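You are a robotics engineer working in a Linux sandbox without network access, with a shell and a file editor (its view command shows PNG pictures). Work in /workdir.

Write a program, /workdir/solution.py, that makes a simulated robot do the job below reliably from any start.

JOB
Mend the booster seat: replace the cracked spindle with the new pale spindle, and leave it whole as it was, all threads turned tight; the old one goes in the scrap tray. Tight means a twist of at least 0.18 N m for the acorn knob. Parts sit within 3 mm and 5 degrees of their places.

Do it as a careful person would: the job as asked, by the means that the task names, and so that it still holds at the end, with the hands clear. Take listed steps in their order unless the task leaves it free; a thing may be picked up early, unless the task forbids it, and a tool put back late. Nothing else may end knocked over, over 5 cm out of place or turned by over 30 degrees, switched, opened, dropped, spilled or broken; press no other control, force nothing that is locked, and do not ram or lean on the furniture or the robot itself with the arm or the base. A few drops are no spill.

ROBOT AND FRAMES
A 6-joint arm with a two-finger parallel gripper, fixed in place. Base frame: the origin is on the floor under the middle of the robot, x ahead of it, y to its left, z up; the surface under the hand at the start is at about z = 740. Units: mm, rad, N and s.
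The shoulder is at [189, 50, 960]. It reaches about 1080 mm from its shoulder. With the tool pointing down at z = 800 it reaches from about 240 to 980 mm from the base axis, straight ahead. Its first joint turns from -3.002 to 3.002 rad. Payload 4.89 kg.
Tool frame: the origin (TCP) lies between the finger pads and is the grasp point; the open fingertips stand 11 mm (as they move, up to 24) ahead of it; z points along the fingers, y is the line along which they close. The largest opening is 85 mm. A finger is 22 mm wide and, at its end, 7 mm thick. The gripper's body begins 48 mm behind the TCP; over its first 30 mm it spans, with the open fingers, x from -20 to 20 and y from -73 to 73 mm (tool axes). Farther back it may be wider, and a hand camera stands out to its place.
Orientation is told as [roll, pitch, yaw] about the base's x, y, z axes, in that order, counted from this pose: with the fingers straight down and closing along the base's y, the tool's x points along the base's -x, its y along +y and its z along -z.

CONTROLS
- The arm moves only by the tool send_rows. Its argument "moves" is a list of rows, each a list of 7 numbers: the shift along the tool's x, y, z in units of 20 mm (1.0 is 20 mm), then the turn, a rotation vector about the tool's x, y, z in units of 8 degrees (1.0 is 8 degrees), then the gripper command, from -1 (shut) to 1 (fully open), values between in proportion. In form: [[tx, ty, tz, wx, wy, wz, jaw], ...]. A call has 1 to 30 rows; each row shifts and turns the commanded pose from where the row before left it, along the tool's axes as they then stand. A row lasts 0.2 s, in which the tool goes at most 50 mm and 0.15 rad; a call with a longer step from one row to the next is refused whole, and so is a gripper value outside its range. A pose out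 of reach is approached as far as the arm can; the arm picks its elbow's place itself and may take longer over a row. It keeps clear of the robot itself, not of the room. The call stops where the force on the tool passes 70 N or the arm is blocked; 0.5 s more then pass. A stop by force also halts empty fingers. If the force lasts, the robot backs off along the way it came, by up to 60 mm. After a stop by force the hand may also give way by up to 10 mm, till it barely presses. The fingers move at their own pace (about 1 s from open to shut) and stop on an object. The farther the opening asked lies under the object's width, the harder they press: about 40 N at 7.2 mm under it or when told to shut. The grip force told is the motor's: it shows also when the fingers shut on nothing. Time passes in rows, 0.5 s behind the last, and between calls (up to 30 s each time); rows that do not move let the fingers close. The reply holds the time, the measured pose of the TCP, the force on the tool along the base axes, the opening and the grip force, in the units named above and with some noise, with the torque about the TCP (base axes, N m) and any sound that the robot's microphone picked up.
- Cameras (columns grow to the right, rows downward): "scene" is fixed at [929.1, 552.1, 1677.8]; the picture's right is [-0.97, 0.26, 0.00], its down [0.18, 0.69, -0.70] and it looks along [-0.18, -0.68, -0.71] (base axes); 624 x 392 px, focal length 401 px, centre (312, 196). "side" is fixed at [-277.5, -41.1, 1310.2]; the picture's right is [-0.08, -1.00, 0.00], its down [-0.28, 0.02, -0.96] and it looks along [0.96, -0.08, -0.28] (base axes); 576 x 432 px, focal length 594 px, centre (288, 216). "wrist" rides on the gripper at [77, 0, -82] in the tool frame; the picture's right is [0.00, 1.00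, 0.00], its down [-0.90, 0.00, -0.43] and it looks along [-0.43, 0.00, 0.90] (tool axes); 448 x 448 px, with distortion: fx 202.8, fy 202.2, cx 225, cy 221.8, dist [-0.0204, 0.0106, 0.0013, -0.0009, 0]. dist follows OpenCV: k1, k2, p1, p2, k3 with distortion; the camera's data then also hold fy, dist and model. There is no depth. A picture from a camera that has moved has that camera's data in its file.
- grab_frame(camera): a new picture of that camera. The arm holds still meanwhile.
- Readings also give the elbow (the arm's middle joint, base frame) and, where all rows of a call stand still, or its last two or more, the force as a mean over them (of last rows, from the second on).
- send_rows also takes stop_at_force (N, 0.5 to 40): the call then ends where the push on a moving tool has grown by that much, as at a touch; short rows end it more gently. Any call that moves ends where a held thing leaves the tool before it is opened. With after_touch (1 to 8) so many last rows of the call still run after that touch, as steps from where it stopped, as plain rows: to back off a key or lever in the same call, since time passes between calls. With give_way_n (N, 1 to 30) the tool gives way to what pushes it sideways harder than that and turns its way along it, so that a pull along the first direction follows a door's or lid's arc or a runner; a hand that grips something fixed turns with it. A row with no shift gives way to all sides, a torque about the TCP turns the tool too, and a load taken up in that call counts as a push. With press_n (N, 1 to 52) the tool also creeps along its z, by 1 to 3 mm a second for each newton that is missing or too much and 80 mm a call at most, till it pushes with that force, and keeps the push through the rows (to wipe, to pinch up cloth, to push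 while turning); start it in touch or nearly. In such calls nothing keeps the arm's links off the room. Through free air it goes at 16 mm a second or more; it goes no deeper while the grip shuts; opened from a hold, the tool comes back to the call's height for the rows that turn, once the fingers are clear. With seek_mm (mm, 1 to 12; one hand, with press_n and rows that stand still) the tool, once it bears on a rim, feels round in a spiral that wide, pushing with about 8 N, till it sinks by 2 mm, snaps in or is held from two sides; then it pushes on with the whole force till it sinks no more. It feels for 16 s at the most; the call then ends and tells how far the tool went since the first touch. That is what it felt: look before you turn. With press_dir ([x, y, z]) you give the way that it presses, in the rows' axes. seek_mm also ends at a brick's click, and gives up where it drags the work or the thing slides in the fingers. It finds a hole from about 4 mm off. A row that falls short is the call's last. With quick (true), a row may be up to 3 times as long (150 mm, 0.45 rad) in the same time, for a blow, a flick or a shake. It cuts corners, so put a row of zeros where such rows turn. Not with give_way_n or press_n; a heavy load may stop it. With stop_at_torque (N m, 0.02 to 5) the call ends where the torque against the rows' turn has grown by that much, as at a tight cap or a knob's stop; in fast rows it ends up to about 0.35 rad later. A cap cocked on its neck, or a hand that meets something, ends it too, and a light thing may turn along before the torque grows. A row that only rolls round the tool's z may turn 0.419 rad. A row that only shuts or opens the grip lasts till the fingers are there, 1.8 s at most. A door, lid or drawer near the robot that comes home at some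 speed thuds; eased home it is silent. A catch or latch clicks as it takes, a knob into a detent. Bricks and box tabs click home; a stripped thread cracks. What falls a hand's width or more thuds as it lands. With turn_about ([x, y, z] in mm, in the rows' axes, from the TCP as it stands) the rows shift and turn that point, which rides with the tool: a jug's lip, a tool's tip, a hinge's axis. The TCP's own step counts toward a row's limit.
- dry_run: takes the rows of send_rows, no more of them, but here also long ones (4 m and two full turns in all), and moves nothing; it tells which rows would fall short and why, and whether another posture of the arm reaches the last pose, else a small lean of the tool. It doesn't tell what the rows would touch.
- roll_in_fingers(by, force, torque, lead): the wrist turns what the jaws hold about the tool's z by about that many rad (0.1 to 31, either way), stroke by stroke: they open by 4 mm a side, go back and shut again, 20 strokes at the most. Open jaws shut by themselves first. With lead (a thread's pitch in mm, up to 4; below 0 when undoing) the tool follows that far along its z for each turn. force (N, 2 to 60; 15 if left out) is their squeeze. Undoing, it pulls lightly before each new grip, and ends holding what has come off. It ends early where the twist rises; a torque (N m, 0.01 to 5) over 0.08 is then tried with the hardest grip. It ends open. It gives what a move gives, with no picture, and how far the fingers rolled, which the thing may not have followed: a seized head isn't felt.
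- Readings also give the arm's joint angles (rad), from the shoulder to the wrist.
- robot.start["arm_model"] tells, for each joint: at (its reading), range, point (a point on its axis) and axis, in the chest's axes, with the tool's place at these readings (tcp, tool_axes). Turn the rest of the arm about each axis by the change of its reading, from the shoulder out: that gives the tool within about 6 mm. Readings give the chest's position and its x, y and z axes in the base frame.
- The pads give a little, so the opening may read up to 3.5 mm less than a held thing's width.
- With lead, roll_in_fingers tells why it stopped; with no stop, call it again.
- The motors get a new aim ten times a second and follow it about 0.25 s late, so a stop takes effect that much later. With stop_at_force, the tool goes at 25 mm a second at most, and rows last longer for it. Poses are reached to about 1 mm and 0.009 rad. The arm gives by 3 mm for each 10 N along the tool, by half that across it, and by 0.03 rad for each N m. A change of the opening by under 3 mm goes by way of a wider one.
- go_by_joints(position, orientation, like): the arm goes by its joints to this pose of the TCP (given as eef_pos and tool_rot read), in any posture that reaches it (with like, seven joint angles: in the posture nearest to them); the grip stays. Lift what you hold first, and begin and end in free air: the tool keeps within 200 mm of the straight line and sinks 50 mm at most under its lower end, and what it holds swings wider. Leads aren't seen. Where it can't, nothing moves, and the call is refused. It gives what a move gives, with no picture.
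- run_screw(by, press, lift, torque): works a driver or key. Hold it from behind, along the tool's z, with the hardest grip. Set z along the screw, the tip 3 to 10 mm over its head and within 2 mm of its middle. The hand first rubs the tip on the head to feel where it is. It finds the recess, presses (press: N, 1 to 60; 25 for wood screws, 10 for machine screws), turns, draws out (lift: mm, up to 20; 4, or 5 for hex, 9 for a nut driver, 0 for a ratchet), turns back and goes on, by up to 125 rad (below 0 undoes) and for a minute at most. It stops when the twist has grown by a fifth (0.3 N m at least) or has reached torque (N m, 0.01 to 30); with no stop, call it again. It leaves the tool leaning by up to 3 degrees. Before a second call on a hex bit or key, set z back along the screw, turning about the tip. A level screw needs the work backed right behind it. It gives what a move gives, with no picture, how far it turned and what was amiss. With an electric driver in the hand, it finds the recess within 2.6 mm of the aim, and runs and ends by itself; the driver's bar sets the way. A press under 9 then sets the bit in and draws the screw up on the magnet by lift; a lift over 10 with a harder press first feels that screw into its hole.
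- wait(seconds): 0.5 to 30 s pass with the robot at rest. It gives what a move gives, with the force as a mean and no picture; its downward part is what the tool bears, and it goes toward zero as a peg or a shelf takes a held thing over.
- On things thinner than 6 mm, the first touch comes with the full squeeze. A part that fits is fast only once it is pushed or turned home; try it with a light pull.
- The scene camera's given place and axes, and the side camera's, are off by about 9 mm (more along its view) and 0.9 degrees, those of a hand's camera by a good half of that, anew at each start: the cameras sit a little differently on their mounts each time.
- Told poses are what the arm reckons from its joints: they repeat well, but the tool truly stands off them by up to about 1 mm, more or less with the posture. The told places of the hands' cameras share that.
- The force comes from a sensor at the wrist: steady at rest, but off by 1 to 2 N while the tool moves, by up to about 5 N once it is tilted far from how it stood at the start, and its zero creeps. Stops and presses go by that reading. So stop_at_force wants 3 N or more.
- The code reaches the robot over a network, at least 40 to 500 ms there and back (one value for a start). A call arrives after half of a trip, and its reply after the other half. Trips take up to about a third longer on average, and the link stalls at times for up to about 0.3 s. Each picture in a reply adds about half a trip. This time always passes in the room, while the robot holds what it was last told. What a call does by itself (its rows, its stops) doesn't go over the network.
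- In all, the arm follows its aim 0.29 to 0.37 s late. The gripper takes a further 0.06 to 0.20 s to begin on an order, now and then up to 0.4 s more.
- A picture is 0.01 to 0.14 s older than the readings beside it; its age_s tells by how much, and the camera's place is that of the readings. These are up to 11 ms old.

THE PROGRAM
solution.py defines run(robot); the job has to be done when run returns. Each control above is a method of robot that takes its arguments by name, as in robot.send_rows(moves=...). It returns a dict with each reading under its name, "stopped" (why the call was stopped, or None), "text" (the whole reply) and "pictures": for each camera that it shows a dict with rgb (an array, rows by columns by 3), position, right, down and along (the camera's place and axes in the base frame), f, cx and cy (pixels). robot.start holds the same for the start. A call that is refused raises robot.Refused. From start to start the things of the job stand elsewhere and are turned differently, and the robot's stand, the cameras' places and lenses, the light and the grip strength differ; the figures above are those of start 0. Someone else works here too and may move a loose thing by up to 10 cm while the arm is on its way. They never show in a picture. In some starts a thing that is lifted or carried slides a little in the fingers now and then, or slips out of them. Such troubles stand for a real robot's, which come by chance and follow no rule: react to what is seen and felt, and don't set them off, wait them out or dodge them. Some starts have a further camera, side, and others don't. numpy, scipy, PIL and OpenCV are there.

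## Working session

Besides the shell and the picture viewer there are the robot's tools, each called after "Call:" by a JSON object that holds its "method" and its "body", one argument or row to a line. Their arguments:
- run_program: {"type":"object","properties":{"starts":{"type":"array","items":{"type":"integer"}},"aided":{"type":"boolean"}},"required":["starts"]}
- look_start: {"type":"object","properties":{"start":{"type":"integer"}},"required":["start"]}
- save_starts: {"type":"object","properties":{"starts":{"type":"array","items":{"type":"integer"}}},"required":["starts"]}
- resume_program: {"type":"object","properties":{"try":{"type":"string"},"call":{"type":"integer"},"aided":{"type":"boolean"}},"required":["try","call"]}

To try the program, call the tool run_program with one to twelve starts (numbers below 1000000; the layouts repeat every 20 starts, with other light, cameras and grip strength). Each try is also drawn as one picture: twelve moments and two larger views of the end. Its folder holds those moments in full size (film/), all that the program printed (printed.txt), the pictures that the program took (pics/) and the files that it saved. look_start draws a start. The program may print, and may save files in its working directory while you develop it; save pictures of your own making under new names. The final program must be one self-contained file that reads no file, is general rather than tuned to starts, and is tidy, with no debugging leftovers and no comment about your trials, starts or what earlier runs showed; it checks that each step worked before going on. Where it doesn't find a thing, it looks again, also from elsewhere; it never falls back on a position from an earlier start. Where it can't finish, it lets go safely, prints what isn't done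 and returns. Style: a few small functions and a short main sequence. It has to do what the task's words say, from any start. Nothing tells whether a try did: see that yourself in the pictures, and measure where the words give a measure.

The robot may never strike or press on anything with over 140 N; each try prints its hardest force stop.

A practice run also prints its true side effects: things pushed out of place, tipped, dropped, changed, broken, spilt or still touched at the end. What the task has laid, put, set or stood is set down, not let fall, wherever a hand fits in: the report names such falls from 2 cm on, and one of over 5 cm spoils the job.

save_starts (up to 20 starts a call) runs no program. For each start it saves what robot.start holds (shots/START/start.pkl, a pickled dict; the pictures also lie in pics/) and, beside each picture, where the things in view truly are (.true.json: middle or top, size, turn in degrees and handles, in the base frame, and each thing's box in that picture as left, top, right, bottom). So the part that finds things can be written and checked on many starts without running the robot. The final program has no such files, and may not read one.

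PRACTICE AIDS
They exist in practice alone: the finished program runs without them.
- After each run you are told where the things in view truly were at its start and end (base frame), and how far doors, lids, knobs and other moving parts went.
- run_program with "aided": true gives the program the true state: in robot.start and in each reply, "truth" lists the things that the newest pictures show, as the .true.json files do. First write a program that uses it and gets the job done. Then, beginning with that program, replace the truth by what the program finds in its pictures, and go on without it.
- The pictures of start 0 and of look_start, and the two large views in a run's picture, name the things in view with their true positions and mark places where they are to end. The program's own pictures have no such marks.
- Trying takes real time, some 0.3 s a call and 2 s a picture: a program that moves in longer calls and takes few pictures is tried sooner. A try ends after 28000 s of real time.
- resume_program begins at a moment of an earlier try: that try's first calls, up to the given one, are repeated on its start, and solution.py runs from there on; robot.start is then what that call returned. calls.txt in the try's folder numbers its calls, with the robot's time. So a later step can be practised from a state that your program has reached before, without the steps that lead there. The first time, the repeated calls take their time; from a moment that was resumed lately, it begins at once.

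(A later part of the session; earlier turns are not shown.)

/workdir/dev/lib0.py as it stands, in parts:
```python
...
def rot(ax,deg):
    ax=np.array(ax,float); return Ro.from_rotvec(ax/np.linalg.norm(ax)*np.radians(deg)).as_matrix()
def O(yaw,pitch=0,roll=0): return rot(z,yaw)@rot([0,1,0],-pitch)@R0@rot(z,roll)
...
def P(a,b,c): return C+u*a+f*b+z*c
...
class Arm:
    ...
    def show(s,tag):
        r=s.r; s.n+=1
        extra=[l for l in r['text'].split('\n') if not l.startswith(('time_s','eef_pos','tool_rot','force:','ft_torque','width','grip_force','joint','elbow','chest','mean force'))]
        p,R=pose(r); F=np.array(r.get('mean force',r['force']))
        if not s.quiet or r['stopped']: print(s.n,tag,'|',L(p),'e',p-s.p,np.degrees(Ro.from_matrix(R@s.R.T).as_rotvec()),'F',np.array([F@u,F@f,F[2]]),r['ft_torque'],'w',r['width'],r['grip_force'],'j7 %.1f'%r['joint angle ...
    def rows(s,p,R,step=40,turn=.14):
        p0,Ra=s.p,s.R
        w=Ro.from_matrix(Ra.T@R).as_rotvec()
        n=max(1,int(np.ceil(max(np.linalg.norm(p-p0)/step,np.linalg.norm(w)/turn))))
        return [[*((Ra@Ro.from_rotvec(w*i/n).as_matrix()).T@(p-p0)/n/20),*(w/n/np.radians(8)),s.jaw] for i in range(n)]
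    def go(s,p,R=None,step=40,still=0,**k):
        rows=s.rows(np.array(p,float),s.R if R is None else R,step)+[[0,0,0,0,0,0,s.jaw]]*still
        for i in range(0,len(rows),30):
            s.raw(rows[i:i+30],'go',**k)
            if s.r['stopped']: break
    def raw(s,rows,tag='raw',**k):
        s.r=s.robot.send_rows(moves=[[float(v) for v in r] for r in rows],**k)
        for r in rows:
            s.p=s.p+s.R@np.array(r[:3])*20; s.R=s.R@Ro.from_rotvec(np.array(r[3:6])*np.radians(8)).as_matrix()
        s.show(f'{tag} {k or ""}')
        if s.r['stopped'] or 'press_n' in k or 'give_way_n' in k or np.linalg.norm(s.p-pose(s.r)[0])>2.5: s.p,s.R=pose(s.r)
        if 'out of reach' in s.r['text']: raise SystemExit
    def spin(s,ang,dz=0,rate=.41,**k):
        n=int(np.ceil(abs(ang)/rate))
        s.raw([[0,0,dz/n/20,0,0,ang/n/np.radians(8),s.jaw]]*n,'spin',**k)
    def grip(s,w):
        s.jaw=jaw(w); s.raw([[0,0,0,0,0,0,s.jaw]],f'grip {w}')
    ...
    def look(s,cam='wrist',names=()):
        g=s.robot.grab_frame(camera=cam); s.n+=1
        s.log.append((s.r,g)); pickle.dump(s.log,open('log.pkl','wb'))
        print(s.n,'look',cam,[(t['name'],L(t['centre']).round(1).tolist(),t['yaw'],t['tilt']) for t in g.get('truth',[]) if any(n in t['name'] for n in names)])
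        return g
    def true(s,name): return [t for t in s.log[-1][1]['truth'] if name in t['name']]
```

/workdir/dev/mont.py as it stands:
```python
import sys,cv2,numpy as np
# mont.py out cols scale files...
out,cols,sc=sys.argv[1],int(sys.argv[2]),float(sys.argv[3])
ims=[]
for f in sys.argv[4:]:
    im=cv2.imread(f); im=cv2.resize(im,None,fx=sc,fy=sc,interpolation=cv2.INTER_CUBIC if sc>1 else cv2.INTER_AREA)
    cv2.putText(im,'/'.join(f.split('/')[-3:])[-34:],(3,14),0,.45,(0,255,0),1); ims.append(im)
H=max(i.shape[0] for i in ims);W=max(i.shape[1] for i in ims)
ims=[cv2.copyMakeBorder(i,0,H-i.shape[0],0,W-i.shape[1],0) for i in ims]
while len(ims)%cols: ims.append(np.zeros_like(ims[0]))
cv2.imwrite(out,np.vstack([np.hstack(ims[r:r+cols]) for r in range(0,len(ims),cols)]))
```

View /workdir/v/m.png

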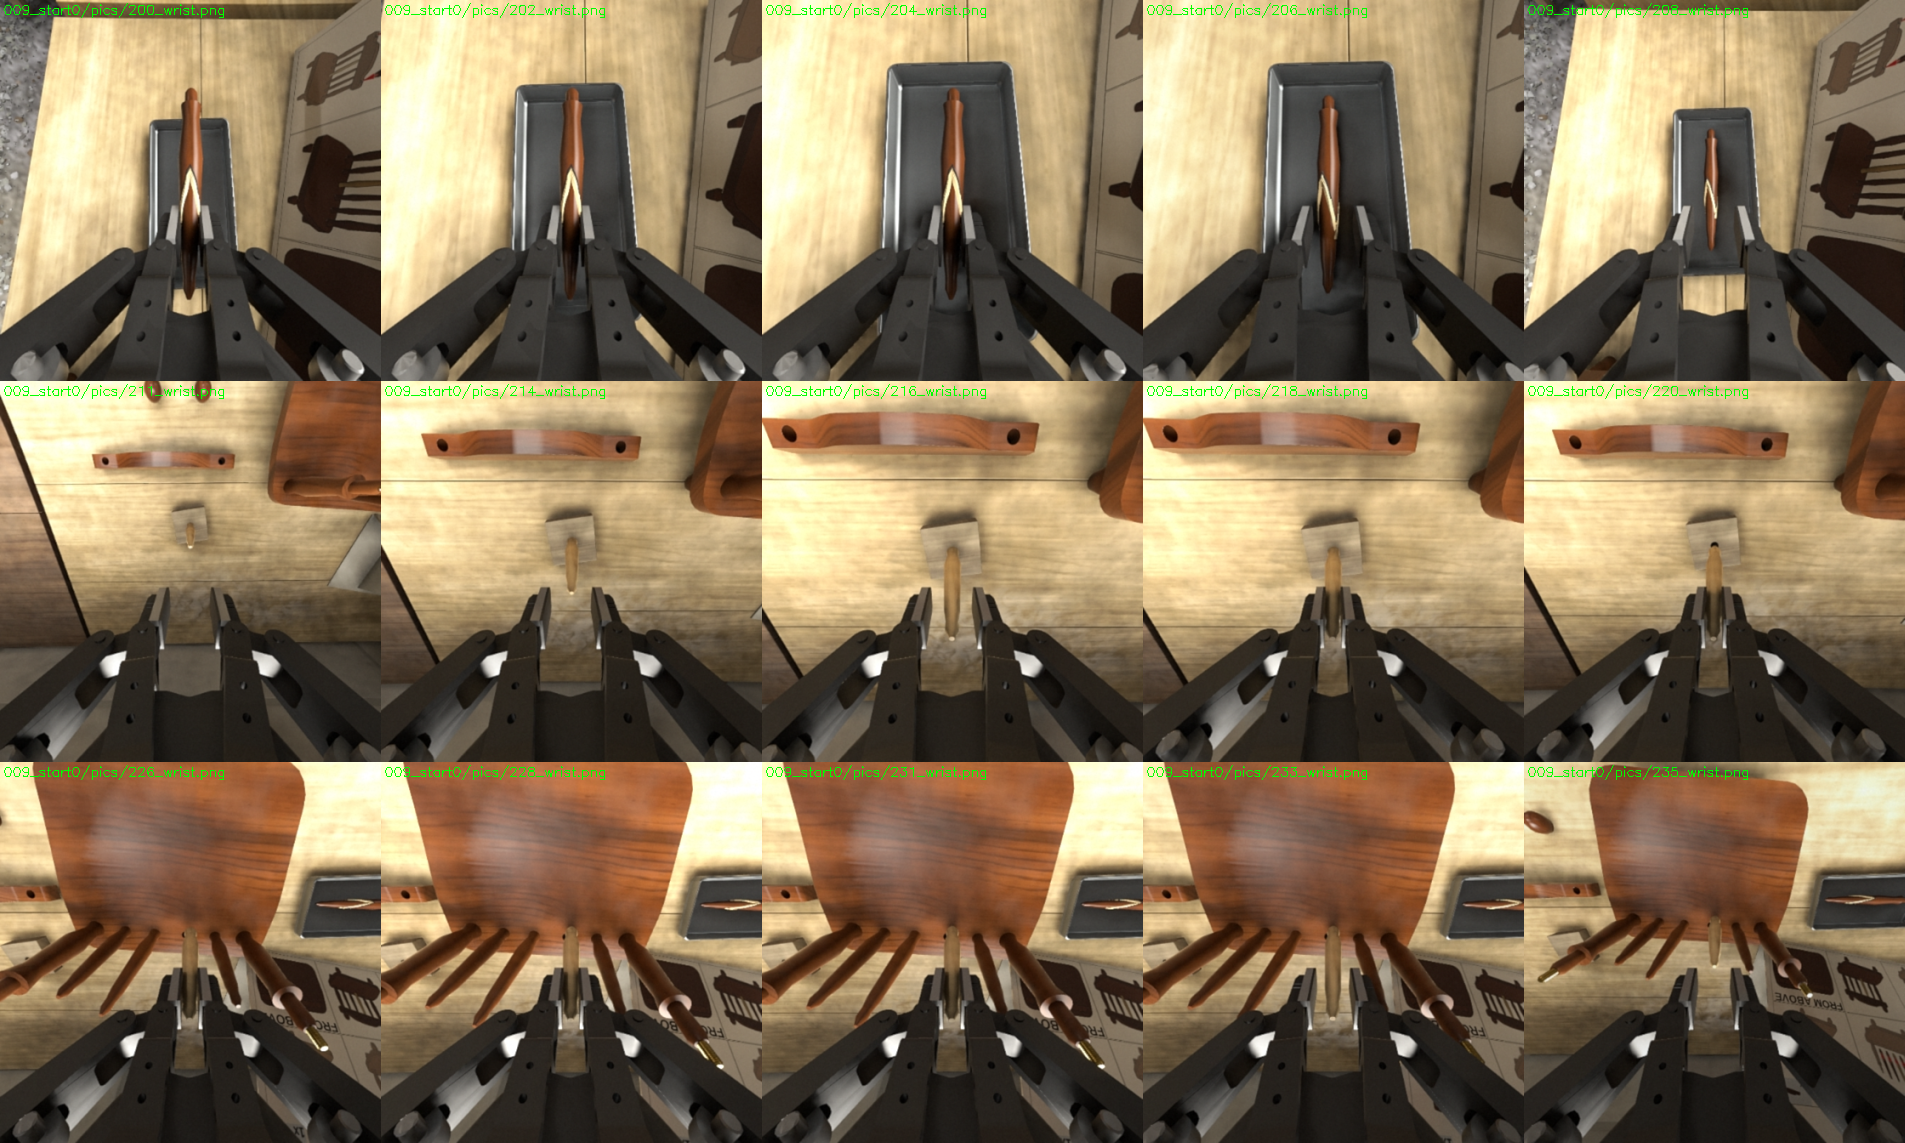

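```bash
cd /workdir; sed -n 2,12p runs/009_start0/printed.txt | cut -c1-170; cat > dev/geo.py <<'E'
import numpy as np,json,itertools
from lib0 import *
def links(p,R):
    zt=R[:,2]; W3=p-242*zt; d=W3[:2]-[60,0]; r=np.hypot(*d)
    az=np.arctan2(d[1],d[0])-np.arcsin(134/r); rad=np.array([np.cos(az),np.sin(az),0]); a=np.cross(z,rad)
    b=np.cross(zt,a); b/=np.linalg.norm(b); 
    W2=W3-100*b; W1=W2-127*a
    S=np.array([60,0,960.])+7*a
    reach=np.linalg.norm(W1-S)
    pts=[np.linspace(p-60*zt,W3-30*zt,12),np.linspace(W3,W2-30*b,8),np.linspace(W2,W1-30*a,8),np.linspace(W1,W1-150*rad+60*z,8)]
    return np.vstack(pts),reach,W1
if __name__=='__main__':
    Cs=sorted({tuple(t['centre'][:2]) for i in range(20) for t in json.load(open(f'../shots/{i}/pics/000_scene.true.json'))['things'] if t['name']=='comb rail'})
    def test(C0,al,sg,be,du=0):
        C0=np.array([*C0,0]); 
        R=O(-135 if sg>0 else 45)@rot([0,1,0],al); R=rot(u,be)@R
        p=C0+u*(-310+sg*35+du)+f*8+z*762
        pts,reach,W1=links(p,R)
        q=np.stack([(pts-C0)@u,(pts-C0)@f,pts[:,2]],1)
        dback=np.linalg.norm(np.maximum(np.abs(q-[0,0,860])-[118,12,121],0),axis=1).min()-42
        dseat=np.linalg.norm(np.maximum(np.abs(q-[0,78,776])-[141,109,36],0),axis=1).min()-42
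        return min(dback,dseat),reach,(R[:,2]@f)
    print('as run',test((684,-190),35,1,0))
    for al,sg,be in itertools.product([0,15,25],[1,-1],[0,20,30,40]):
        r=np.array([test(c,al,sg,be,-10) for c in Cs]); print(al,sg,be,'clear',r[:,0].min().round(),'reach',r[:,1].max().round(),np.sort(r[:,1])[-2].round(),r[0,2].round(2))
E
cd dev; python3 geo.py
```

```text
16 go  | [-273.9   19.4  851.3] e [-1.7  0.2  1.3] [ 0.2 -0.   0.2] F [-0.1  0.2  1. ] [-0.03, 0.03, -0.04] w 14.4 39.4 j7 2.1  
-0.5735764363510444
17 look wrist [('cracked spindle', [-309.9, 19.1, 843.0], 135.0, 90)]
18 go  | [-275.7   19.6  794.5] e [-0.6  1.6  4.5] [-0.  -0.2  0.3] F [-0.1  0.1  2.5] [-0.08, 0.05, -0.02] w 14.4 40.0 j7 2.1  ['the wrist leant on something, up to 24 N
19 look wrist [('cracked spindle', [-311.3, 19.1, 784.0], 135.0, 90)]
20 go {'stop_at_force': 3} | [-274.    18.9  769.6] e [-1.3 -0.1 24.6] [ 0.2  0.3 -0. ] F [-0.8  0.4  3.4] [-0.1, 0.02, -0.03] w 14.4 40.3 j7 2.1 stopped in row 2: the fo
21 look wrist [('cracked spindle', [-309.9, 19.1, 762.0], 135.0, 90)]
22 grip 30  | [-274.    18.9  769.6] e [0. 0. 0.] [-0.1 -0.1 -0.1] F [-0.4  0.3  1.6] [-0.07, 0.09, -0.02] w 30.4 0.0 j7 2.1  
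23 look wrist [('cracked spindle', [-308.4, 23.3, 752.0], 134.0, 93)]
25 look wrist [('cracked spindle', [-308.4, 23.3, 752.0], 134.0, 93)]
28 look wrist []
as run (np.float64(-38.06480296344272), np.float64(612.9952799719596), np.float64(9.544495162392123e-17))
0 1 0 clear -19.0 reach 855.0 823.0 0.0
0 1 20 clear 7.0 reach 797.0 763.0 -0.34
0 1 30 clear 36.0 reach 776.0 741.0 -0.5
0 1 40 clear 35.0 reach 762.0 726.0 -0.64
0 -1 0 clear 14.0 reach 904.0 869.0 0.0
0 -1 20 clear 27.0 reach 849.0 812.0 -0.34
0 -1 30 clear 49.0 reach 828.0 791.0 -0.5
0 -1 40 clear 46.0 reach 815.0 777.0 -0.64
15 1 0 clear -42.0 reach 814.0 783.0 0.0
15 1 20 clear 11.0 reach 761.0 728.0 -0.33
15 1 30 clear 37.0 reach 742.0 708.0 -0.48
15 1 40 clear 20.0 reach 730.0 696.0 -0.62
15 -1 0 clear 71.0 reach 951.0 915.0 -0.0
15 -1 20 clear 81.0 reach 895.0 857.0 -0.33
15 -1 30 clear 94.0 reach 874.0 835.0 -0.48
15 -1 40 clear 90.0 reach 858.0 819.0 -0.62
25 1 0 clear -42.0 reach 791.0 761.0 0.0
25 1 20 clear 11.0 reach 743.0 711.0 -0.31
25 1 30 clear 19.0 reach 727.0 694.0 -0.45
25 1 40 clear -1.0 reach 717.0 683.0 -0.58
25 -1 0 clear 96.0 reach 983.0 946.0 -0.0
25 -1 20 clear 114.0 reach 930.0 891.0 -0.31
25 -1 30 clear 127.0 reach 908.0 868.0 -0.45
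25 -1 40 clear 122.0 reach 891.0 852.0 -0.58
```

```bash
cd /workdir; cat > solution.py <<'E'
import sys; sys.path.insert(0,'/workdir/dev')
from lib0 import *
def run(robot):
    a=Arm(robot,-1); a.quiet=True
    a.go(P(330,40,1050),O(45)); a.go(P(330,40,800)); a.go(P(330,40,775),stop_at_force=4); a.grip(45)
    a.go(P(330,40,1050)); a.go(P(0,110,1000),O(-45,50))
    a.grip(28); a.go(P(-21,70,930),O(-45,75)); a.go(P(-21,10,908),step=20)
    a.grip(0); a.look()
    a.go(P(-21,10,940),stop_at_force=25)
    a.go(P(-21,60,950)); a.go(P(-21,100,1050)); a.go(P(-200,80,1050),O(-45,0)); a.spin(np.pi/2)
    R=rot(u,30)@O(-135,0)@rot([0,1,0],15)
    print(robot.dry_run(moves=[[float(v) for v in r] for r in a.rows(P(-282,8,850),R)]))
    a.go(P(-282,8,850),R); a.look(names=['crack'])
    a.quiet=False
    a.go(P(-282,8,790)); a.go(P(-282,8,745),stop_at_force=3); a.look(names=['crack']); a.look('scene'); a.grip(24); a.look(names=['crack'])
    a.quiet=True
    a.go(P(-282,30,850)); a.look(names=['crack']); a.go(P(-200,80,1050),O(-135)); a.go(P(282,-79,1050),O(-45)); a.grip(30)
    a.go(P(282,-79,885),step=20); a.grip(0)
    a.go(P(282,-79,915),stop_at_force=10); a.go(P(282,-79,1000)); a.go(P(200,80,1000)); a.go(P(-21,80,1000)); a.go(P(-21,80,960)); a.look(); a.quiet=False; a.go(P(-21,0,960)); a.look(names=['pale','seat'])
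    a.go(P(-21,0,928),stop_at_force=5); a.look(names=['pale','seat'])
    a.raw([[0,0,0,0,0,0,-1]]*5,press_n=12); a.look(names=['pale','seat'])
    a.grip(24); a.go(P(-21,0,1010)); a.look(names=['spindle'])
    a.quiet=True
    a.go(P(0,60,1060)); a.go(P(330,40,1060),O(45)); a.grip(45); a.go(P(329.4,40.3,785)); a.grip(0); a.go(P(329.4,40.3,1060)); a.go(P(0,0,1060)); a.go(P(0,0,1035)); a.look(names=['rail'])
    a.quiet=False
    a.go(P(0,0,980),stop_at_force=6); a.look(names=['rail'])
    a.raw([[0,0,0,0,0,0,-1]]*5,press_n=15); a.look(names=['rail','spindle'])
E
```

```text
(no output)
```

Call:
{"method": "resume_program", "body": {
  "try": "006_start0",
  "call": 145,
  "aided": true
}}

```text
start 0: the program ran to its end; ended at 356 s after 60 calls; force stops 0; side effects: bs comb is still touched; picture: runs/010_start0/film.png
truly, at the start (base frame, mm): dark spindle middle [729.0, -145.0, 875.0], turned -135.0 degrees; pale spindle middle [541.0, -445.0, 825.0], turned -127.0 degrees; dark spindle middle [670.0, -204.0, 875.0], turned -135.0 degrees; dark spindle middle [640.0, -234.0, 875.0], turned -135.0 degrees; comb rail middle [684.0, -190.0, 964.0], turned -135.0 degrees; acorn knob middle [759.0, -115.0, 986.0], turned -135.0 degrees; acorn knob middle [610.0, -264.0, 986.0], turned -135.0 degrees; cracked spindle middle [699.0, -175.0, 875.0], turned -135.0 degrees; scrap top [891.0, 42.0, 744.0], turned -133.0 degrees
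truly, at the end (base frame, mm): dark spindle middle [731.0, -145.0, 875.0], turned -134.0 degrees; pale spindle middle [701.0, -175.0, 875.0], turned -126.0 degrees; dark spindle middle [672.0, -205.0, 875.0], turned -134.0 degrees; dark spindle middle [643.0, -235.0, 875.0], turned -134.0 degrees; comb rail middle [685.0, -190.0, 992.0], turned -135.0 degrees; acorn knob middle [344.0, -331.0, 757.0], turned -3.0 degrees; acorn knob middle [402.0, -274.0, 757.0], turned 15.0 degrees; cracked spindle middle [917.0, 22.0, 752.0], turned -58.0 degrees; scrap top [890.0, 44.0, 744.0], turned -134.0 degrees; booster seat middle [631.0, -135.0, 860.0], turned -134.0 degrees; spindle stand middle [541.0, -445.0, 752.0], turned -127.0 degrees; scrap tray middle [890.0, 44.0, 752.0], turned -134.0 degrees; leaflet middle [1040.0, -105.0, 873.0], turned -146.0 degrees
rdest press of base, trunk or arm so far: 35 N']
39 look wrist [('pale spindle', [-20.6, -0.0, 900.0], -127.0, 1), ('booster seat', [-0.8, 76.4, 860.0], -134.0, 0)]
40 go {'stop_at_force': 5} | [-21.1   0.  934.7] e [0.1 0.1 6.7] [-0.2 -0.2  0. ] F [-0.8 -0.6  1. ] [-0.06, -0.07, 0.0] w 12.0 39.8 j7 0.3 stopped in row 1: the force on the tool changed by as much as was aske ['hardest press of base, trunk or arm so far: 35 N']
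41 look wrist [('pale spindle', [-21.4, -0.7, 876.0], -126.0, 1), ('booster seat', [-0.8, 76.4, 860.0], -134.0, 0)]
42 raw {'press_n': 12} | [-21.3  -0.4 934.6] e [ 0.4 -0.1 -0.1] [ 0.  -0.2  0. ] F [-1.1 -0.1 10.3] [-0.02, -0.01, 0.01] w 12.0 39.3 j7 0.3  ['hardest press of base, trunk or arm so far: 35 N']
43 look wrist [('pale spindle', [-22.1, -1.4, 876.0], -126.0, 1), ('booster seat', [-0.8, 76.4, 860.0], -134.0, 0)]
44 grip 24  | [-21.2  -0.3 934.6] e [-0.1  0.   0. ] [0. 0. 0.] F [-0.5 -0.2  0.6] [-0.03, 0.04, 0.0] w 23.6 0.0 j7 0.3  ['hardest press of base, trunk or arm so far: 35 N']
45 go  | [ -19.9   -0.2 1004.3] e [-0.6 -0.9 -5.7] [ 0.   0.4 -0. ] F [ 0.   0.  -0.1] [0.01, 0.01, -0.02] w 23.6 0.1 j7 0.3  ['hardest press of base, trunk or arm so far: 35 N']
46 look wrist [('dark spindle', [-64.5, -1.4, 875.0], -134.0, 0), ('pale spindle', [-22.1, -1.4, 875.0], -126.0, 0), ('dark spindle', [19.7, -2.1, 875.0], -134.0, 0), ('dark spindle', [61.4, -2.8, 875.0], -134.0, 0), ('cracked spindle', [-314.1, -14.8, 752.0], -58.0, 93), ('spindle stand', [282.0, -79.2, 752.0], -127.0, 0)]
55 look wrist [('comb rail', [-0.1, -0.7, 1015.0], -135.0, 0)]
56 go {'stop_at_force': 6} | [  -1.1   -0.4 1011.9] e [ 1.1  0.5 31.9] [-0.   0.  -0.3] F [-1.3 -0.2  0.2] [-0.15, 0.1, 0.01] w 22.1 39.9 j7 -1.3 stopped in row 2: the force on the tool changed by as much as was aske ['hardest press of base, trunk or arm so far: 35 N']
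57 look wrist [('comb rail', [-0.1, -0.7, 992.0], -135.0, 0)]
58 raw {'press_n': 15} | [  -1.2   -0.5 1011.7] e [ 0.1  0.  -0.2] [-0.2 -0.2 -0. ] F [-3.   2.6 11.3] [-0.12, 0.25, -0.03] w 22.1 39.5 j7 -1.3  ['hardest press of base, trunk or arm so far: 35 N']
59 look wrist [('dark spindle', [-64.5, -1.4, 875.0], -134.0, 0), ('pale spindle', [-22.1, -1.4, 875.0], -126.0, 0), ('dark spindle', [19.7, -2.1, 875.0], -134.0, 0), ('dark spindle', [61.4, -2.8, 875.0], -134.0, 0), ('comb rail', [-0.1, -0.7, 992.0], -135.0, 1), ('cracked spindle', [-314.1, -14.8, 752.0], -58.0, 93), ('spindle stand', [282.0, -79.2, 752.0], -127.0, 0)]
```

```bash
cd /workdir; cut -c1-330 runs/010_start0/printed.txt | head -22; tail -2 runs/010_start0/calls.txt
```

```text
3 go {'stop_at_force': 4} | [328.9  40.7 785.4] e [ 0.2  1.3 10.4] [ 0.  -0.  -0.2] F [-0.1 -0.   0.7] [0.32, -0.21, 0.03] w 22.1 39.4 j7 -1.9 stopped in row 1: the force on the tool changed by as much as was aske 
11 look wrist []
{'stopped': None, 'text': 'every row is in reach', 'every row is in reach': '', 'truth': [{'name': 'dark spindle', 'centre': [731.0, -145.0, 875.0], 'size': [18.0, 18.0, 151.0], 'yaw': -134.0, 'tilt': 0, 'foot_top_z': [800.0, 951.0]}, {'name': 'pale spindle', 'centre': [541.0, -445.0, 825.0], 'size': [18.0, 18.0, 151.0], 'yaw': 
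18 look wrist [('cracked spindle', [-316.2, 2.8, 839.0], 134.0, 90)]
19 go  | [-281.5    8.8  790.1] e [-0.9  0.2  0.1] [-0.1  0.3  0.1] F [-1.1 -0.1 -0.3] [-0.01, 0.11, -0.11] w 13.9 40.2 j7 2.1  ['hardest press of base, trunk or arm so far: 35 N']
20 go {'stop_at_force': 3} | [-281.5    8.7  771.9] e [-0.8  0.1 26.9] [-0.   0.4  0.1] F [-0.6 -0.1  0.5] [0.05, 0.09, -0.06] w 13.9 39.9 j7 2.1 stopped in row 2: the force on the tool changed by as much as was aske ['hardest press of base, trunk or arm so far: 35 N']
21 look wrist [('cracked spindle', [-316.9, 2.1, 761.0], 134.0, 90)]
22 look scene []
23 grip 24  | [-281.4    8.8  773.2] e [-0.2  0.   1.3] [-0.1 -0.1 -0. ] F [-0.3 -0.3  2.4] [0.05, 0.09, -0.07] w 24.0 0.0 j7 2.1  ['hardest press of base, trunk or arm so far: 35 N']
24 look wrist [('cracked spindle', [-314.1, -14.8, 752.0], -58.0, 93)]
26 look wrist [('cracked spindle', [-314.1, -14.8, 752.0], -58.0, 93)]
37 look wrist []
38 go  | [-20.4   0.5 959.4] e [-0.7 -0.  -0.6] [-0.1 -0.1  0. ] F [ 0.3  0.6 -0.1] [-0.02, -0.09, -0.02] w 12.0 40.1 j7 0.3  ['hardest press of base, trunk or arm so far: 35 N']
39 look wrist [('pale spindle', [-20.6, -0.0, 900.0], -127.0, 1), ('booster seat', [-0.8, 76.4, 860.0], -134.0, 0)]
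40 go {'stop_at_force': 5} | [-21.1   0.  934.7] e [0.1 0.1 6.7] [-0.2 -0.2  0. ] F [-0.8 -0.6  1. ] [-0.06, -0.07, 0.0] w 12.0 39.8 j7 0.3 stopped in row 1: the force on the tool changed by as much as was aske ['hardest press of base, trunk or arm so far: 35 N']
41 look wrist [('pale spindle', [-21.4, -0.7, 876.0], -126.0, 1), ('booster seat', [-0.8, 76.4, 860.0], -134.0, 0)]
42 raw {'press_n': 12} | [-21.3  -0.4 934.6] e [ 0.4 -0.1 -0.1] [ 0.  -0.2  0. ] F [-1.1 -0.1 10.3] [-0.02, -0.01, 0.01] w 12.0 39.3 j7 0.3  ['hardest press of base, trunk or arm so far: 35 N']
43 look wrist [('pale spindle', [-22.1, -1.4, 876.0], -126.0, 1), ('booster seat', [-0.8, 76.4, 860.0], -134.0, 0)]
44 grip 24  | [-21.2  -0.3 934.6] e [-0.1  0.   0. ] [0. 0. 0.] F [-0.5 -0.2  0.6] [-0.03, 0.04, 0.0] w 23.6 0.0 j7 0.3  ['hardest press of base, trunk or arm so far: 35 N']
45 go  | [ -19.9   -0.2 1004.3] e [-0.6 -0.9 -5.7] [ 0.   0.4 -0. ] F [ 0.   0.  -0.1] [0.01, 0.01, -0.02] w 23.6 0.1 j7 0.3  ['hardest press of base, trunk or arm so far: 35 N']
46 look wrist [('dark spindle', [-64.5, -1.4, 875.0], -134.0, 0), ('pale spindle', [-22.1, -1.4, 875.0], -126.0, 0), ('dark spindle', [19.7, -2.1, 875.0], -134.0, 0), ('dark spindle', [61.4, -2.8, 875.0], -134.0, 0), ('cracked spindle', [-314.1, -14.8, 752.0], -58.0, 93), ('spindle stand', [282.0, -79.2, 752.0], -127.0, 0)]
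55 look wrist [('comb rail', [-0.1, -0.7, 1015.0], -135.0, 0)]
204 355.4 s send_rows
205 355.6 s grab_frame
```

```bash
cd /workdir; ls runs/010_start0/pics/*.png | tail -16 | tr '\n' ' '; python3 dev/mont.py v/m.png 4 0.9 $(ls runs/010_start0/pics/*.png | tail -14 | sed -n '1p;3p;4p;6,8p;12p;14p')
```

```text
runs/010_start0/pics/193_wrist.png runs/010_start0/pics/202_wrist.png runs/010_start0/pics/205_wrist.png runs/010_start0/pics/206_scene.png runs/010_start0/pics/208_wrist.png runs/010_start0/pics/210_wrist.png runs/010_start0/pics/222_wrist.png runs/010_start0/pics/224_wrist.png runs/010_start0/pics/226_wrist.png runs/010_start0/pics/228_wrist.png runs/010_start0/pics/232_wrist.png runs/010_start0/pics/241_wrist.png runs/010_start0/pics/244_wrist.png runs/010_start0/pics/246_wrist.png 
```

View /workdir/v/m.png

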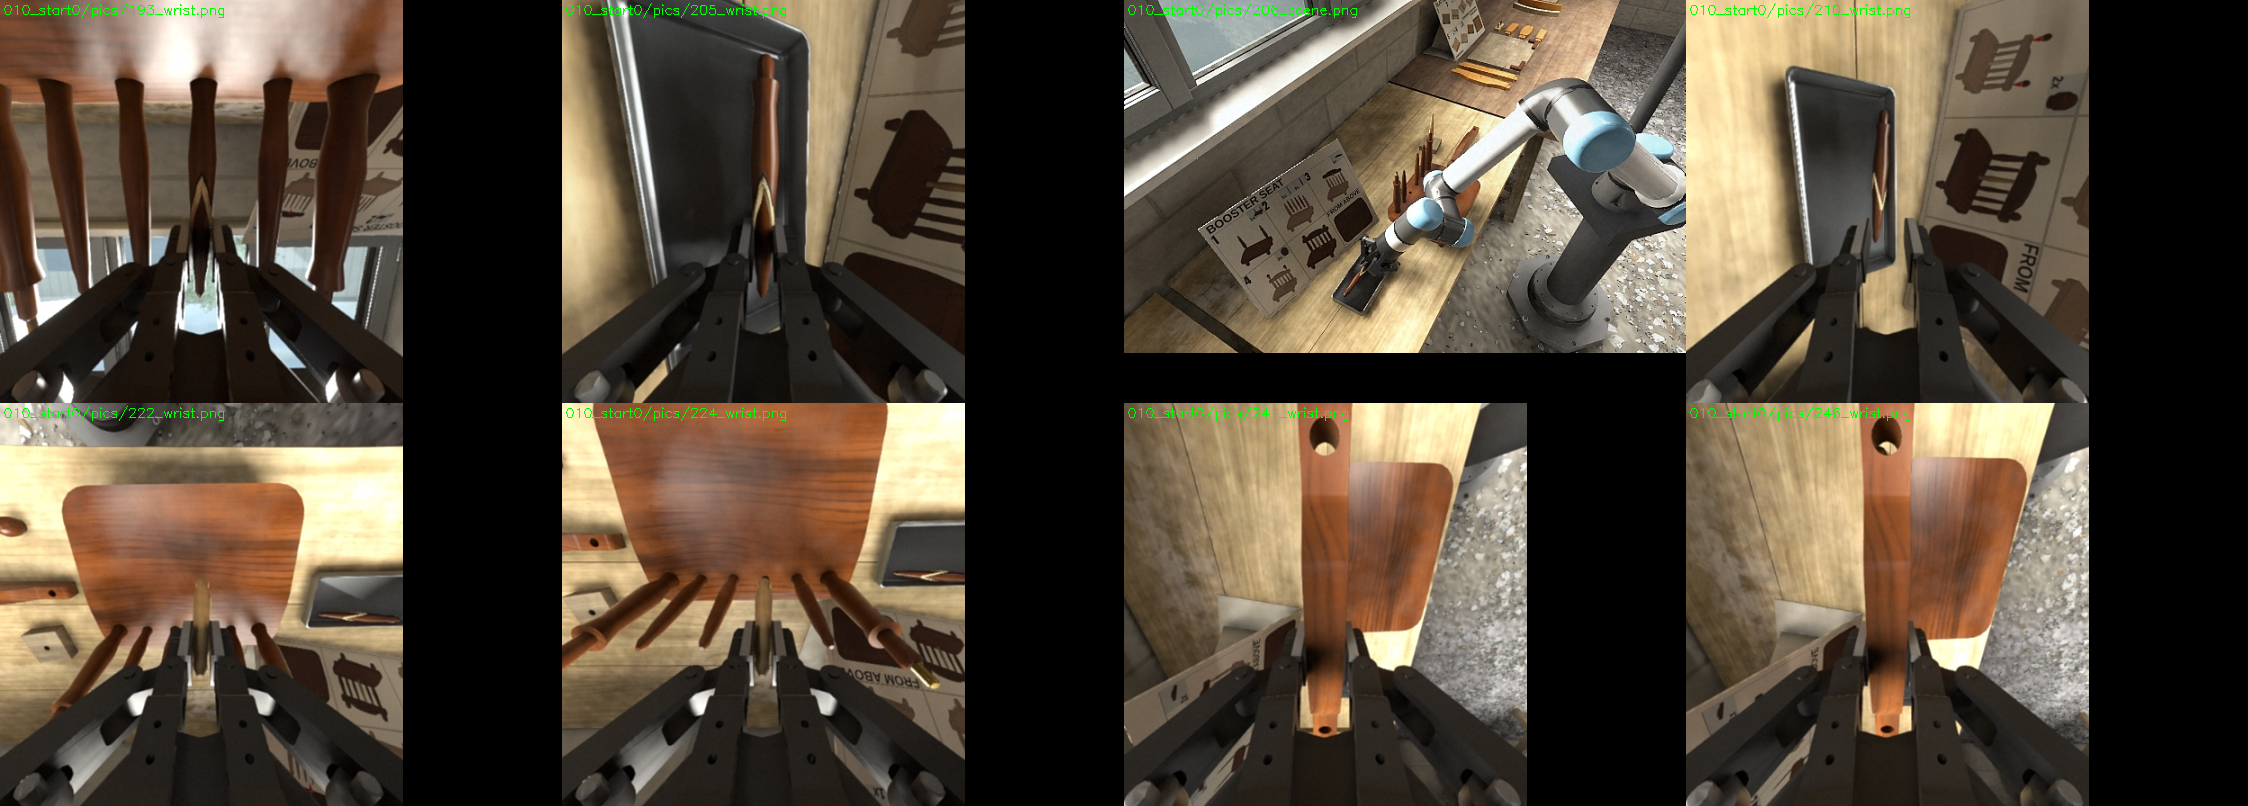

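```bash
cd /workdir; sed -i "s/'chest','mean force'))\]/'chest','mean force','hardest'))]/" dev/lib0.py; cat > solution.py <<'E'
import sys; sys.path.insert(0,'/workdir/dev')
from lib0 import *
def run(robot):
    a=Arm(robot,-1)
    a.raw([[0,0,0,0,0,0,-1]]*5,press_n=12,seek_mm=4); print(a.r['text'][-300:]); a.look(names=['rail','seat'])
    a.raw([[0,0,0,0,0,0,-1]]*10,press_n=12,give_way_n=2); a.look(names=['rail','seat'])
    a.grip(45); a.look(names=['rail','seat'])
    a.quiet=True
    a.go(P(0,0,1060)); a.go(P(259.4,140,1060),O(-45)); a.go(P(259.4,140,772)); a.grip(0); a.go(P(259.4,140,1060))
    g=a.look(names=['rail']); t=a.true('rail')[0]; c=np.array(t['centre']); y=np.radians(t['yaw']); k=c+105*np.array([np.cos(y),np.sin(y),0]); k[2]=0
    a.go(k+z*1060); a.spin(-2.7-a.r['joint angles'][-1]); a.quiet=False; a.go(k+z*1020); a.go(k+z*1000,stop_at_force=3); a.look(names=['knob'])
    a.raw([[0,0,0,0,0,0,-1]]*5,press_n=4); a.look(names=['knob'])
    for i in range(10):
        n=14; a.raw([[0,0,0,0,0,5.4/n/np.radians(8),a.jaw]]*n,press_n=3,stop_at_torque=0.12); a.look(names=['knob'])
        if a.r['stopped']: break
        a.quiet=True; a.grip(36); a.spin(-5.4); a.grip(0); a.quiet=False
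E
```

```text
(no output)
```

Call:
{"method": "resume_program", "body": {
  "try": "010_start0",
  "call": 204,
  "aided": true
}}

```text
start 0: the program ran to its end; ended at 433 s after 41 calls; force stops 0; side effects: none; picture: runs/011_start0/film.png
truly, at the start (base frame, mm): dark spindle middle [729.0, -145.0, 875.0], turned -135.0 degrees; pale spindle middle [541.0, -445.0, 825.0], turned -127.0 degrees; dark spindle middle [670.0, -204.0, 875.0], turned -135.0 degrees; dark spindle middle [640.0, -234.0, 875.0], turned -135.0 degrees; comb rail middle [684.0, -190.0, 964.0], turned -135.0 degrees; acorn knob middle [759.0, -115.0, 986.0], turned -135.0 degrees; acorn knob middle [610.0, -264.0, 986.0], turned -135.0 degrees; cracked spindle middle [699.0, -175.0, 875.0], turned -135.0 degrees; scrap top [891.0, 42.0, 744.0], turned -133.0 degrees
truly, at the end (base frame, mm): dark spindle middle [731.0, -145.0, 875.0], turned -134.0 degrees; pale spindle middle [702.0, -175.0, 876.0], turned -126.0 degrees; dark spindle middle [673.0, -205.0, 875.0], turned -134.0 degrees; dark spindle middle [644.0, -235.0, 875.0], turned -134.0 degrees; comb rail middle [688.0, -191.0, 964.0], turned -134.0 degrees; acorn knob middle [344.0, -331.0, 757.0], turned -3.0 degrees; acorn knob middle [394.0, -384.0, 754.0], turned 142.0 degrees; cracked spindle middle [917.0, 22.0, 752.0], turned -58.0 degrees; scrap top [890.0, 44.0, 744.0], turned -134.0 degrees; booster seat middle [631.0, -135.0, 860.0], turned -134.0 degrees; spindle stand middle [541.0, -445.0, 752.0], turned -127.0 degrees
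76.4, 860.0], -134.0, 0)]
5 grip 45  | [  -4.     0.2 1004.1] e [0. 0. 0.] [ 0.1 -0.1  0.1] F [-0.4 -0.2  0.2] [-0.03, 0.12, 0.0] w 45.1 0.1 j7 -1.3  
6 look wrist [('comb rail', [-3.0, -0.7, 985.0], -135.0, 5), ('booster seat', [-0.8, 76.4, 860.0], -134.0, 0)]
12 look wrist [('comb rail', [-3.0, -0.7, 985.0], -135.0, 5)]
15 go  | [ 101.5   -0.9 1027.3] e [0.5 0.2 7.3] [-0.1 -0.3 -0.3] F [-3.8  2.1 16.1] [-0.01, 0.12, -0.01] w 27.6 39.9 j7 -2.7  
16 go {'stop_at_force': 3} | [ 101.7   -0.7 1025.8] e [ 0.2  0.2 25.8] [ 0.  -0.1  0. ] F [-0.6  0.2 -0.4] [-0.07, 0.05, 0.0] w 27.6 40.0 j7 -2.7 stopped in row 1: the force on the tool changed by as much as was aske 
17 look wrist [('acorn knob', [340.7, 140.7, 757.0], -3.0, 0), ('acorn knob', [101.0, -0.0, 1017.0], 177.0, 3)]
18 raw {'press_n': 4} | [ 102.3   -1.2 1024.8] e [-0.1 -0.8 -1. ] [-0.   0.6  0.5] F [-0.4  0.5  3.4] [-0.04, 0.09, 0.01] w 27.6 39.9 j7 -2.7  
19 look wrist [('acorn knob', [340.7, 140.7, 757.0], -3.0, 0), ('acorn knob', [101.7, -0.7, 1016.0], 178.0, 3)]
20 raw {'press_n': 3, 'stop_at_torque': 0.12} | [ 102.1   -1.4 1024.7] e [ 0.3  0.  -0.1] [ 0.  -0.6 -0.5] F [-2.4 -2.   4.8] [-0.01, 0.01, 0.03] w 27.6 39.9 j7 2.7  
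21 look wrist [('acorn knob', [340.7, 140.7, 757.0], -3.0, 0), ('acorn knob', [103.1, -0.7, 1016.0], -127.0, 0)]
25 raw {'press_n': 3, 'stop_at_torque': 0.12} | [ 102.4   -1.1 1023.8] e [-0.4  0.  -0.9] [0.1 0.3 0. ] F [ 0.1 -1.3  3.1] [-0.03, 0.05, 0.01] w 27.6 39.8 j7 2.7  
26 look wrist [('acorn knob', [340.7, 140.7, 757.0], -3.0, 0), ('acorn knob', [102.4, -0.0, 1016.0], -77.0, 4)]
30 raw {'press_n': 3, 'stop_at_torque': 0.12} | [ 102.3   -1.1 1010.6] e [  0.    0.1 -13.2] [0.1 0.2 0.2] F [-0.6  0.1 -0.3] [-0.06, 0.07, 0.01] w 26.8 39.8 j7 2.7  
31 look wrist [('acorn knob', [340.7, 140.7, 757.0], -3.0, 0), ('acorn knob', [102.4, -0.0, 1003.0], -28.0, 5)]
35 raw {'press_n': 3, 'stop_at_torque': 0.12} | [ 101.8   -1.3 1004.5] e [ 0.6  0.2 -6.1] [-0.1 -0.1 -0.3] F [-0.6 -0.6  5. ] [0.0, 0.03, 0.02] w 0.0 32.2 j7 2.7  
36 look wrist [('acorn knob', [340.7, 140.7, 757.0], -3.0, 0), ('acorn knob', [342.8, 67.9, 754.0], 142.0, 90)]
40 raw {'press_n': 3, 'stop_at_torque': 0.12} | [ 102.    -0.4 1004.5] e [-0.8  0.5  0. ] [ -0.1  -0.1 -64. ] F [-0.2 -0.5  2.2] [-0.06, 0.08, 0.04] w 0.0 31.9 j7 -2.5 stopped in row 3: the held thing left the tool; the commanded pose is  
41 look wrist [('acorn knob', [340.7, 140.7, 757.0], -3.0, 0), ('acorn knob', [342.8, 67.9, 754.0], 142.0, 90)]
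```

```bash
cd /workdir; cut -c1-260 runs/011_start0/printed.txt | head -22; tail -1 runs/011_start0/calls.txt
```

```text
1 raw {'press_n': 12, 'seek_mm': 4} | [  -4.     0.3 1004.3] e [ 1.6  2.8 -7.3] [-1.3  0.1  0. ] F [-2.8  0.2  7.2] [-0.23, 0.27, 0.06] w 22.1 39.9 j7 -1.3 stopped in row 5: it sank and bears again, or is held from two sides;  ['the tool went since the first t
 since the first touch: [1.6, 2.5, -7.2]
chest position: [0.2, 0.1, 960.1]
chest axes: [[1.0, 0.0, 0.0], [0.0, 1.0, 0.0], [0.0, 0.0, 1.0]]
hardest press of base, trunk or arm so far: 35 N
stopped in row 5: it sank and bears again, or is held from two sides; the commanded pose is now the measured one
2 look wrist [('comb rail', [-3.0, -0.7, 985.0], -135.0, 4), ('booster seat', [-0.1, 77.1, 860.0], -134.0, 0)]
3 raw {'press_n': 12, 'give_way_n': 2} | [  -4.     0.2 1004.1] e [ 0.1  0.  -0.2] [-0.1 -0.   0. ] F [0.3 1.6 9.5] [0.1, -0.06, -0.01] w 22.1 39.8 j7 -1.3  
4 look wrist [('comb rail', [-3.0, -0.7, 985.0], -135.0, 5), ('booster seat', [-0.8, 76.4, 860.0], -134.0, 0)]
5 grip 45  | [  -4.     0.2 1004.1] e [0. 0. 0.] [ 0.1 -0.1  0.1] F [-0.4 -0.2  0.2] [-0.03, 0.12, 0.0] w 45.1 0.1 j7 -1.3  
6 look wrist [('comb rail', [-3.0, -0.7, 985.0], -135.0, 5), ('booster seat', [-0.8, 76.4, 860.0], -134.0, 0)]
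12 look wrist [('comb rail', [-3.0, -0.7, 985.0], -135.0, 5)]
15 go  | [ 101.5   -0.9 1027.3] e [0.5 0.2 7.3] [-0.1 -0.3 -0.3] F [-3.8  2.1 16.1] [-0.01, 0.12, -0.01] w 27.6 39.9 j7 -2.7  
16 go {'stop_at_force': 3} | [ 101.7   -0.7 1025.8] e [ 0.2  0.2 25.8] [ 0.  -0.1  0. ] F [-0.6  0.2 -0.4] [-0.07, 0.05, 0.0] w 27.6 40.0 j7 -2.7 stopped in row 1: the force on the tool changed by as much as was aske 
17 look wrist [('acorn knob', [340.7, 140.7, 757.0], -3.0, 0), ('acorn knob', [101.0, -0.0, 1017.0], 177.0, 3)]
18 raw {'press_n': 4} | [ 102.3   -1.2 1024.8] e [-0.1 -0.8 -1. ] [-0.   0.6  0.5] F [-0.4  0.5  3.4] [-0.04, 0.09, 0.01] w 27.6 39.9 j7 -2.7  
19 look wrist [('acorn knob', [340.7, 140.7, 757.0], -3.0, 0), ('acorn knob', [101.7, -0.7, 1016.0], 178.0, 3)]
20 raw {'press_n': 3, 'stop_at_torque': 0.12} | [ 102.1   -1.4 1024.7] e [ 0.3  0.  -0.1] [ 0.  -0.6 -0.5] F [-2.4 -2.   4.8] [-0.01, 0.01, 0.03] w 27.6 39.9 j7 2.7  
21 look wrist [('acorn knob', [340.7, 140.7, 757.0], -3.0, 0), ('acorn knob', [103.1, -0.7, 1016.0], -127.0, 0)]
25 raw {'press_n': 3, 'stop_at_torque': 0.12} | [ 102.4   -1.1 1023.8] e [-0.4  0.  -0.9] [0.1 0.3 0. ] F [ 0.1 -1.3  3.1] [-0.03, 0.05, 0.01] w 27.6 39.8 j7 2.7  
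26 look wrist [('acorn knob', [340.7, 140.7, 757.0], -3.0, 0), ('acorn knob', [102.4, -0.0, 1016.0], -77.0, 4)]
30 raw {'press_n': 3, 'stop_at_torque': 0.12} | [ 102.3   -1.1 1010.6] e [  0.    0.1 -13.2] [0.1 0.2 0.2] F [-0.6  0.1 -0.3] [-0.06, 0.07, 0.01] w 26.8 39.8 j7 2.7  
245 432.9 s grab_frame
```

```bash
cd /workdir; cat > dev/ba.py <<'E'
import numpy as np,cv2,json,glob,itertools,sys
from scipy.spatial.transform import Rotation as Ro
from scipy.optimize import least_squares
np.set_printoptions(precision=2,suppress=True,linewidth=170)
def load(f):
    p=json.load(open(f[:-4]+'.json')); p['rgb']=cv2.imread(f)[:,:,::-1].copy(); p['file']=f; return p
def K(p): return np.array([[p['f'],0,p['cx']],[0,p.get('fy',p['f']),p['cy']],[0,0,1.]])
def cam(p,d):
    R=np.array([p['right'],p['down'],p['along']]).T; U,_,V=np.linalg.svd(R); R=U@V
    return np.array(p['position'])+R@d[:3], R@Ro.from_rotvec(d[3:6]*1e-3).as_matrix()
def feats(p):
    g=cv2.cvtColor(p['rgb'],cv2.COLOR_RGB2GRAY); m=np.zeros_like(g); m[:245]=255; m[:360,170:280]=255
    k,d=cv2.SIFT_create(contrastThreshold=.01,enable_precise_upscale=True).detectAndCompute(g,m)
    return np.array([q.pt for q in k]),d
def run(files,intr=False):
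    ps=[load(f) for f in files]; fs=[feats(p) for p in ps]; M=[]
    def rays(i,uv,d):
        Km=K(ps[i]); 
        if len(d)>6: Km[0,0]*=1+d[6]*1e-3; Km[1,1]*=1+d[6]*1e-3; Km[0,2]+=d[7]; Km[1,2]+=d[8]
        n=cv2.undistortPoints(uv.reshape(-1,1,2),Km,np.array(ps[i]['dist'],float)).reshape(-1,2); c,R=cam(ps[i],d)
        v=np.c_[n,np.ones(len(n))]@R.T; return c,v/np.linalg.norm(v,axis=1)[:,None]
    def err(i,j,a,b,d):
        c1,v1=rays(i,a,d); c2,v2=rays(j,b,d); t=c2-c1
        n1=np.cross(t,v1); n2=np.cross(t,v2)
        return 203*(n1*v2).sum(1)/np.sqrt((n1**2).sum(1)+(n2**2).sum(1))
    for i,j in itertools.combinations(range(len(ps)),2):
        m=[a for a,b in cv2.BFMatcher().knnMatch(fs[i][1],fs[j][1],k=2) if a.distance<.72*b.distance]
        if len(m)<10: continue
        a=fs[i][0][[q.queryIdx for q in m]]; b=fs[j][0][[q.trainIdx for q in m]]
        ok=np.abs(err(i,j,a,b,np.zeros(6)))<8
        if ok.sum()>=10: M.append((i,j,a[ok],b[ok]))
    d=np.zeros(9 if intr else 6)
    for s in (2,.5,.25):
        r=least_squares(lambda d:np.concatenate([err(*m,d) for m in M]),d,loss='cauchy',f_scale=s); d=r.x
    e=np.concatenate([err(*m,d) for m in M])
    print(len(M),len(e),'med',np.median(np.abs(e)).round(3),'d',d,'sd',np.sqrt(np.diag(np.linalg.inv(r.jac.T@r.jac)))*.25)
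    return d
if __name__=='__main__':
    fs=sorted(glob.glob('../runs/002_start0/pics/*wrist.png'))
    run(fs); run(fs,True)
    fs=sorted(glob.glob('../runs/006_start0/pics/*wrist.png'))[-13:]+sorted(glob.glob('../runs/008_start0/pics/*wrist.png'))[-7:]
    run(fs); run(fs,True)
E
cd dev; time python3 ba.py
```

```text
30 1753 med 0.137 d [ 0.98  3.09 -2.07 -6.5   3.94  0.11] sd [0.17 0.28 0.24 0.42 0.35 0.31]
30 1753 med 0.136 d [ 0.59  2.99 -2.75 -7.2   1.82  0.39  2.87 -0.69  0.12] sd [0.2  0.31 0.59 1.02 0.65 0.32 1.38 0.18 0.26]
44 6033 med 0.157 d [ 0.26  2.22 -1.88 -7.39  5.77  1.03] sd [0.25 0.39 0.28 0.49 0.56 0.63]
44 6033 med 0.153 d [ 0.47  3.18 -3.86 -8.34  4.12  1.37  7.49 -0.33  0.89] sd [0.27 0.43 0.38 1.13 0.84 0.68 1.32 0.21 0.28]
real	0m19.619s
user	0m25.929s
sys	0m1.233s
```

```bash
cd /workdir/dev; cat > rect.py <<'E'
from ba import *
from lib0 import P,u,f,z
D0=np.array([.7,2.8,-2,-7,4.5,.5])
def proj(p,X,d=D0):
    c,R=cam(p,d); x=(X-c)@R
    uv,_=cv2.projectPoints(x.reshape(-1,1,3),np.zeros(3),np.zeros(3),K(p),np.array(p['dist'],float)); return uv.reshape(*X.shape[:-1],2)
def rect(file,o,a,b,ra,rb,s,grid=10,gam=.6):
    p=load(file); A,B=np.meshgrid(np.arange(ra[0],ra[1],1/s),np.arange(rb[1],rb[0],-1/s))
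    uv=proj(p,o+A[...,None]*a+B[...,None]*b).astype(np.float32)
    im=cv2.remap(p['rgb'][:,:,::-1],uv[...,0],uv[...,1],cv2.INTER_CUBIC); im=(255*(im/255.)**gam).astype(np.uint8)
    o2=im.copy()
    for x in range(int(np.ceil(ra[0]/grid))*grid,ra[1],grid): cv2.line(o2,(int((x-ra[0])*s),0),(int((x-ra[0])*s),9999),(255,255,0),1)
    for y in range(int(np.ceil(rb[0]/grid))*grid,rb[1],grid): cv2.line(o2,(0,int((rb[1]-y)*s)),(9999,int((rb[1]-y)*s)),(255,255,0),1)
    im=cv2.addWeighted(im,.75,o2,.25,0)
    for x in range(int(np.ceil(ra[0]/grid/2))*grid*2,ra[1],grid*2): cv2.putText(im,str(x),(int((x-ra[0])*s)+2,12),0,.4,(0,255,0))
    for y in range(int(np.ceil(rb[0]/grid))*grid,rb[1],grid): cv2.putText(im,str(y),(0,int((rb[1]-y)*s)-2),0,.4,(0,255,0))
    return im
if __name__=='__main__':
    fs=sorted(glob.glob('../runs/008_start0/pics/*wrist.png'))[-7:]; print(fs)
    a=rect(fs[2],P(0,0,0),u,z,(40,140),(800,1010),5)
    b=rect('../runs/002_start0/pics/011_wrist.png',P(0,0,0),u,z,(70,140),(800,1010),5)
    c=rect('../runs/002_start0/pics/011_wrist.png',P(0,11,0),u,z,(-10,140),(905,1010),5)
    d=rect(sorted(glob.glob('../runs/006_start0/pics/*wrist.png'))[-9],P(0,11,0),u,z,(-10,140),(905,1010),5)
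    cv2.imwrite('../v/m.png',np.hstack([a,b,np.vstack([c,d])]))
    a=rect('../runs/002_start0/pics/004_wrist.png',P(0,0,814),u,f,(-160,160),(-50,210),3,gam=1)
    b=rect('../runs/002_start0/pics/004_wrist.png',P(0,0,762),u,f,(-430,-190),(-90,170),3,gam=1)
    cv2.imwrite('../v/m2.png',np.hstack([a,b]))
E
python3 rect.py
```

```text
['../runs/008_start0/pics/190_wrist.png', '../runs/008_start0/pics/192_wrist.png', '../runs/008_start0/pics/194_wrist.png', '../runs/008_start0/pics/198_wrist.png', '../runs/008_start0/pics/200_wrist.png', '../runs/008_start0/pics/203_wrist.png', '../runs/008_start0/pics/208_wrist.png']
```

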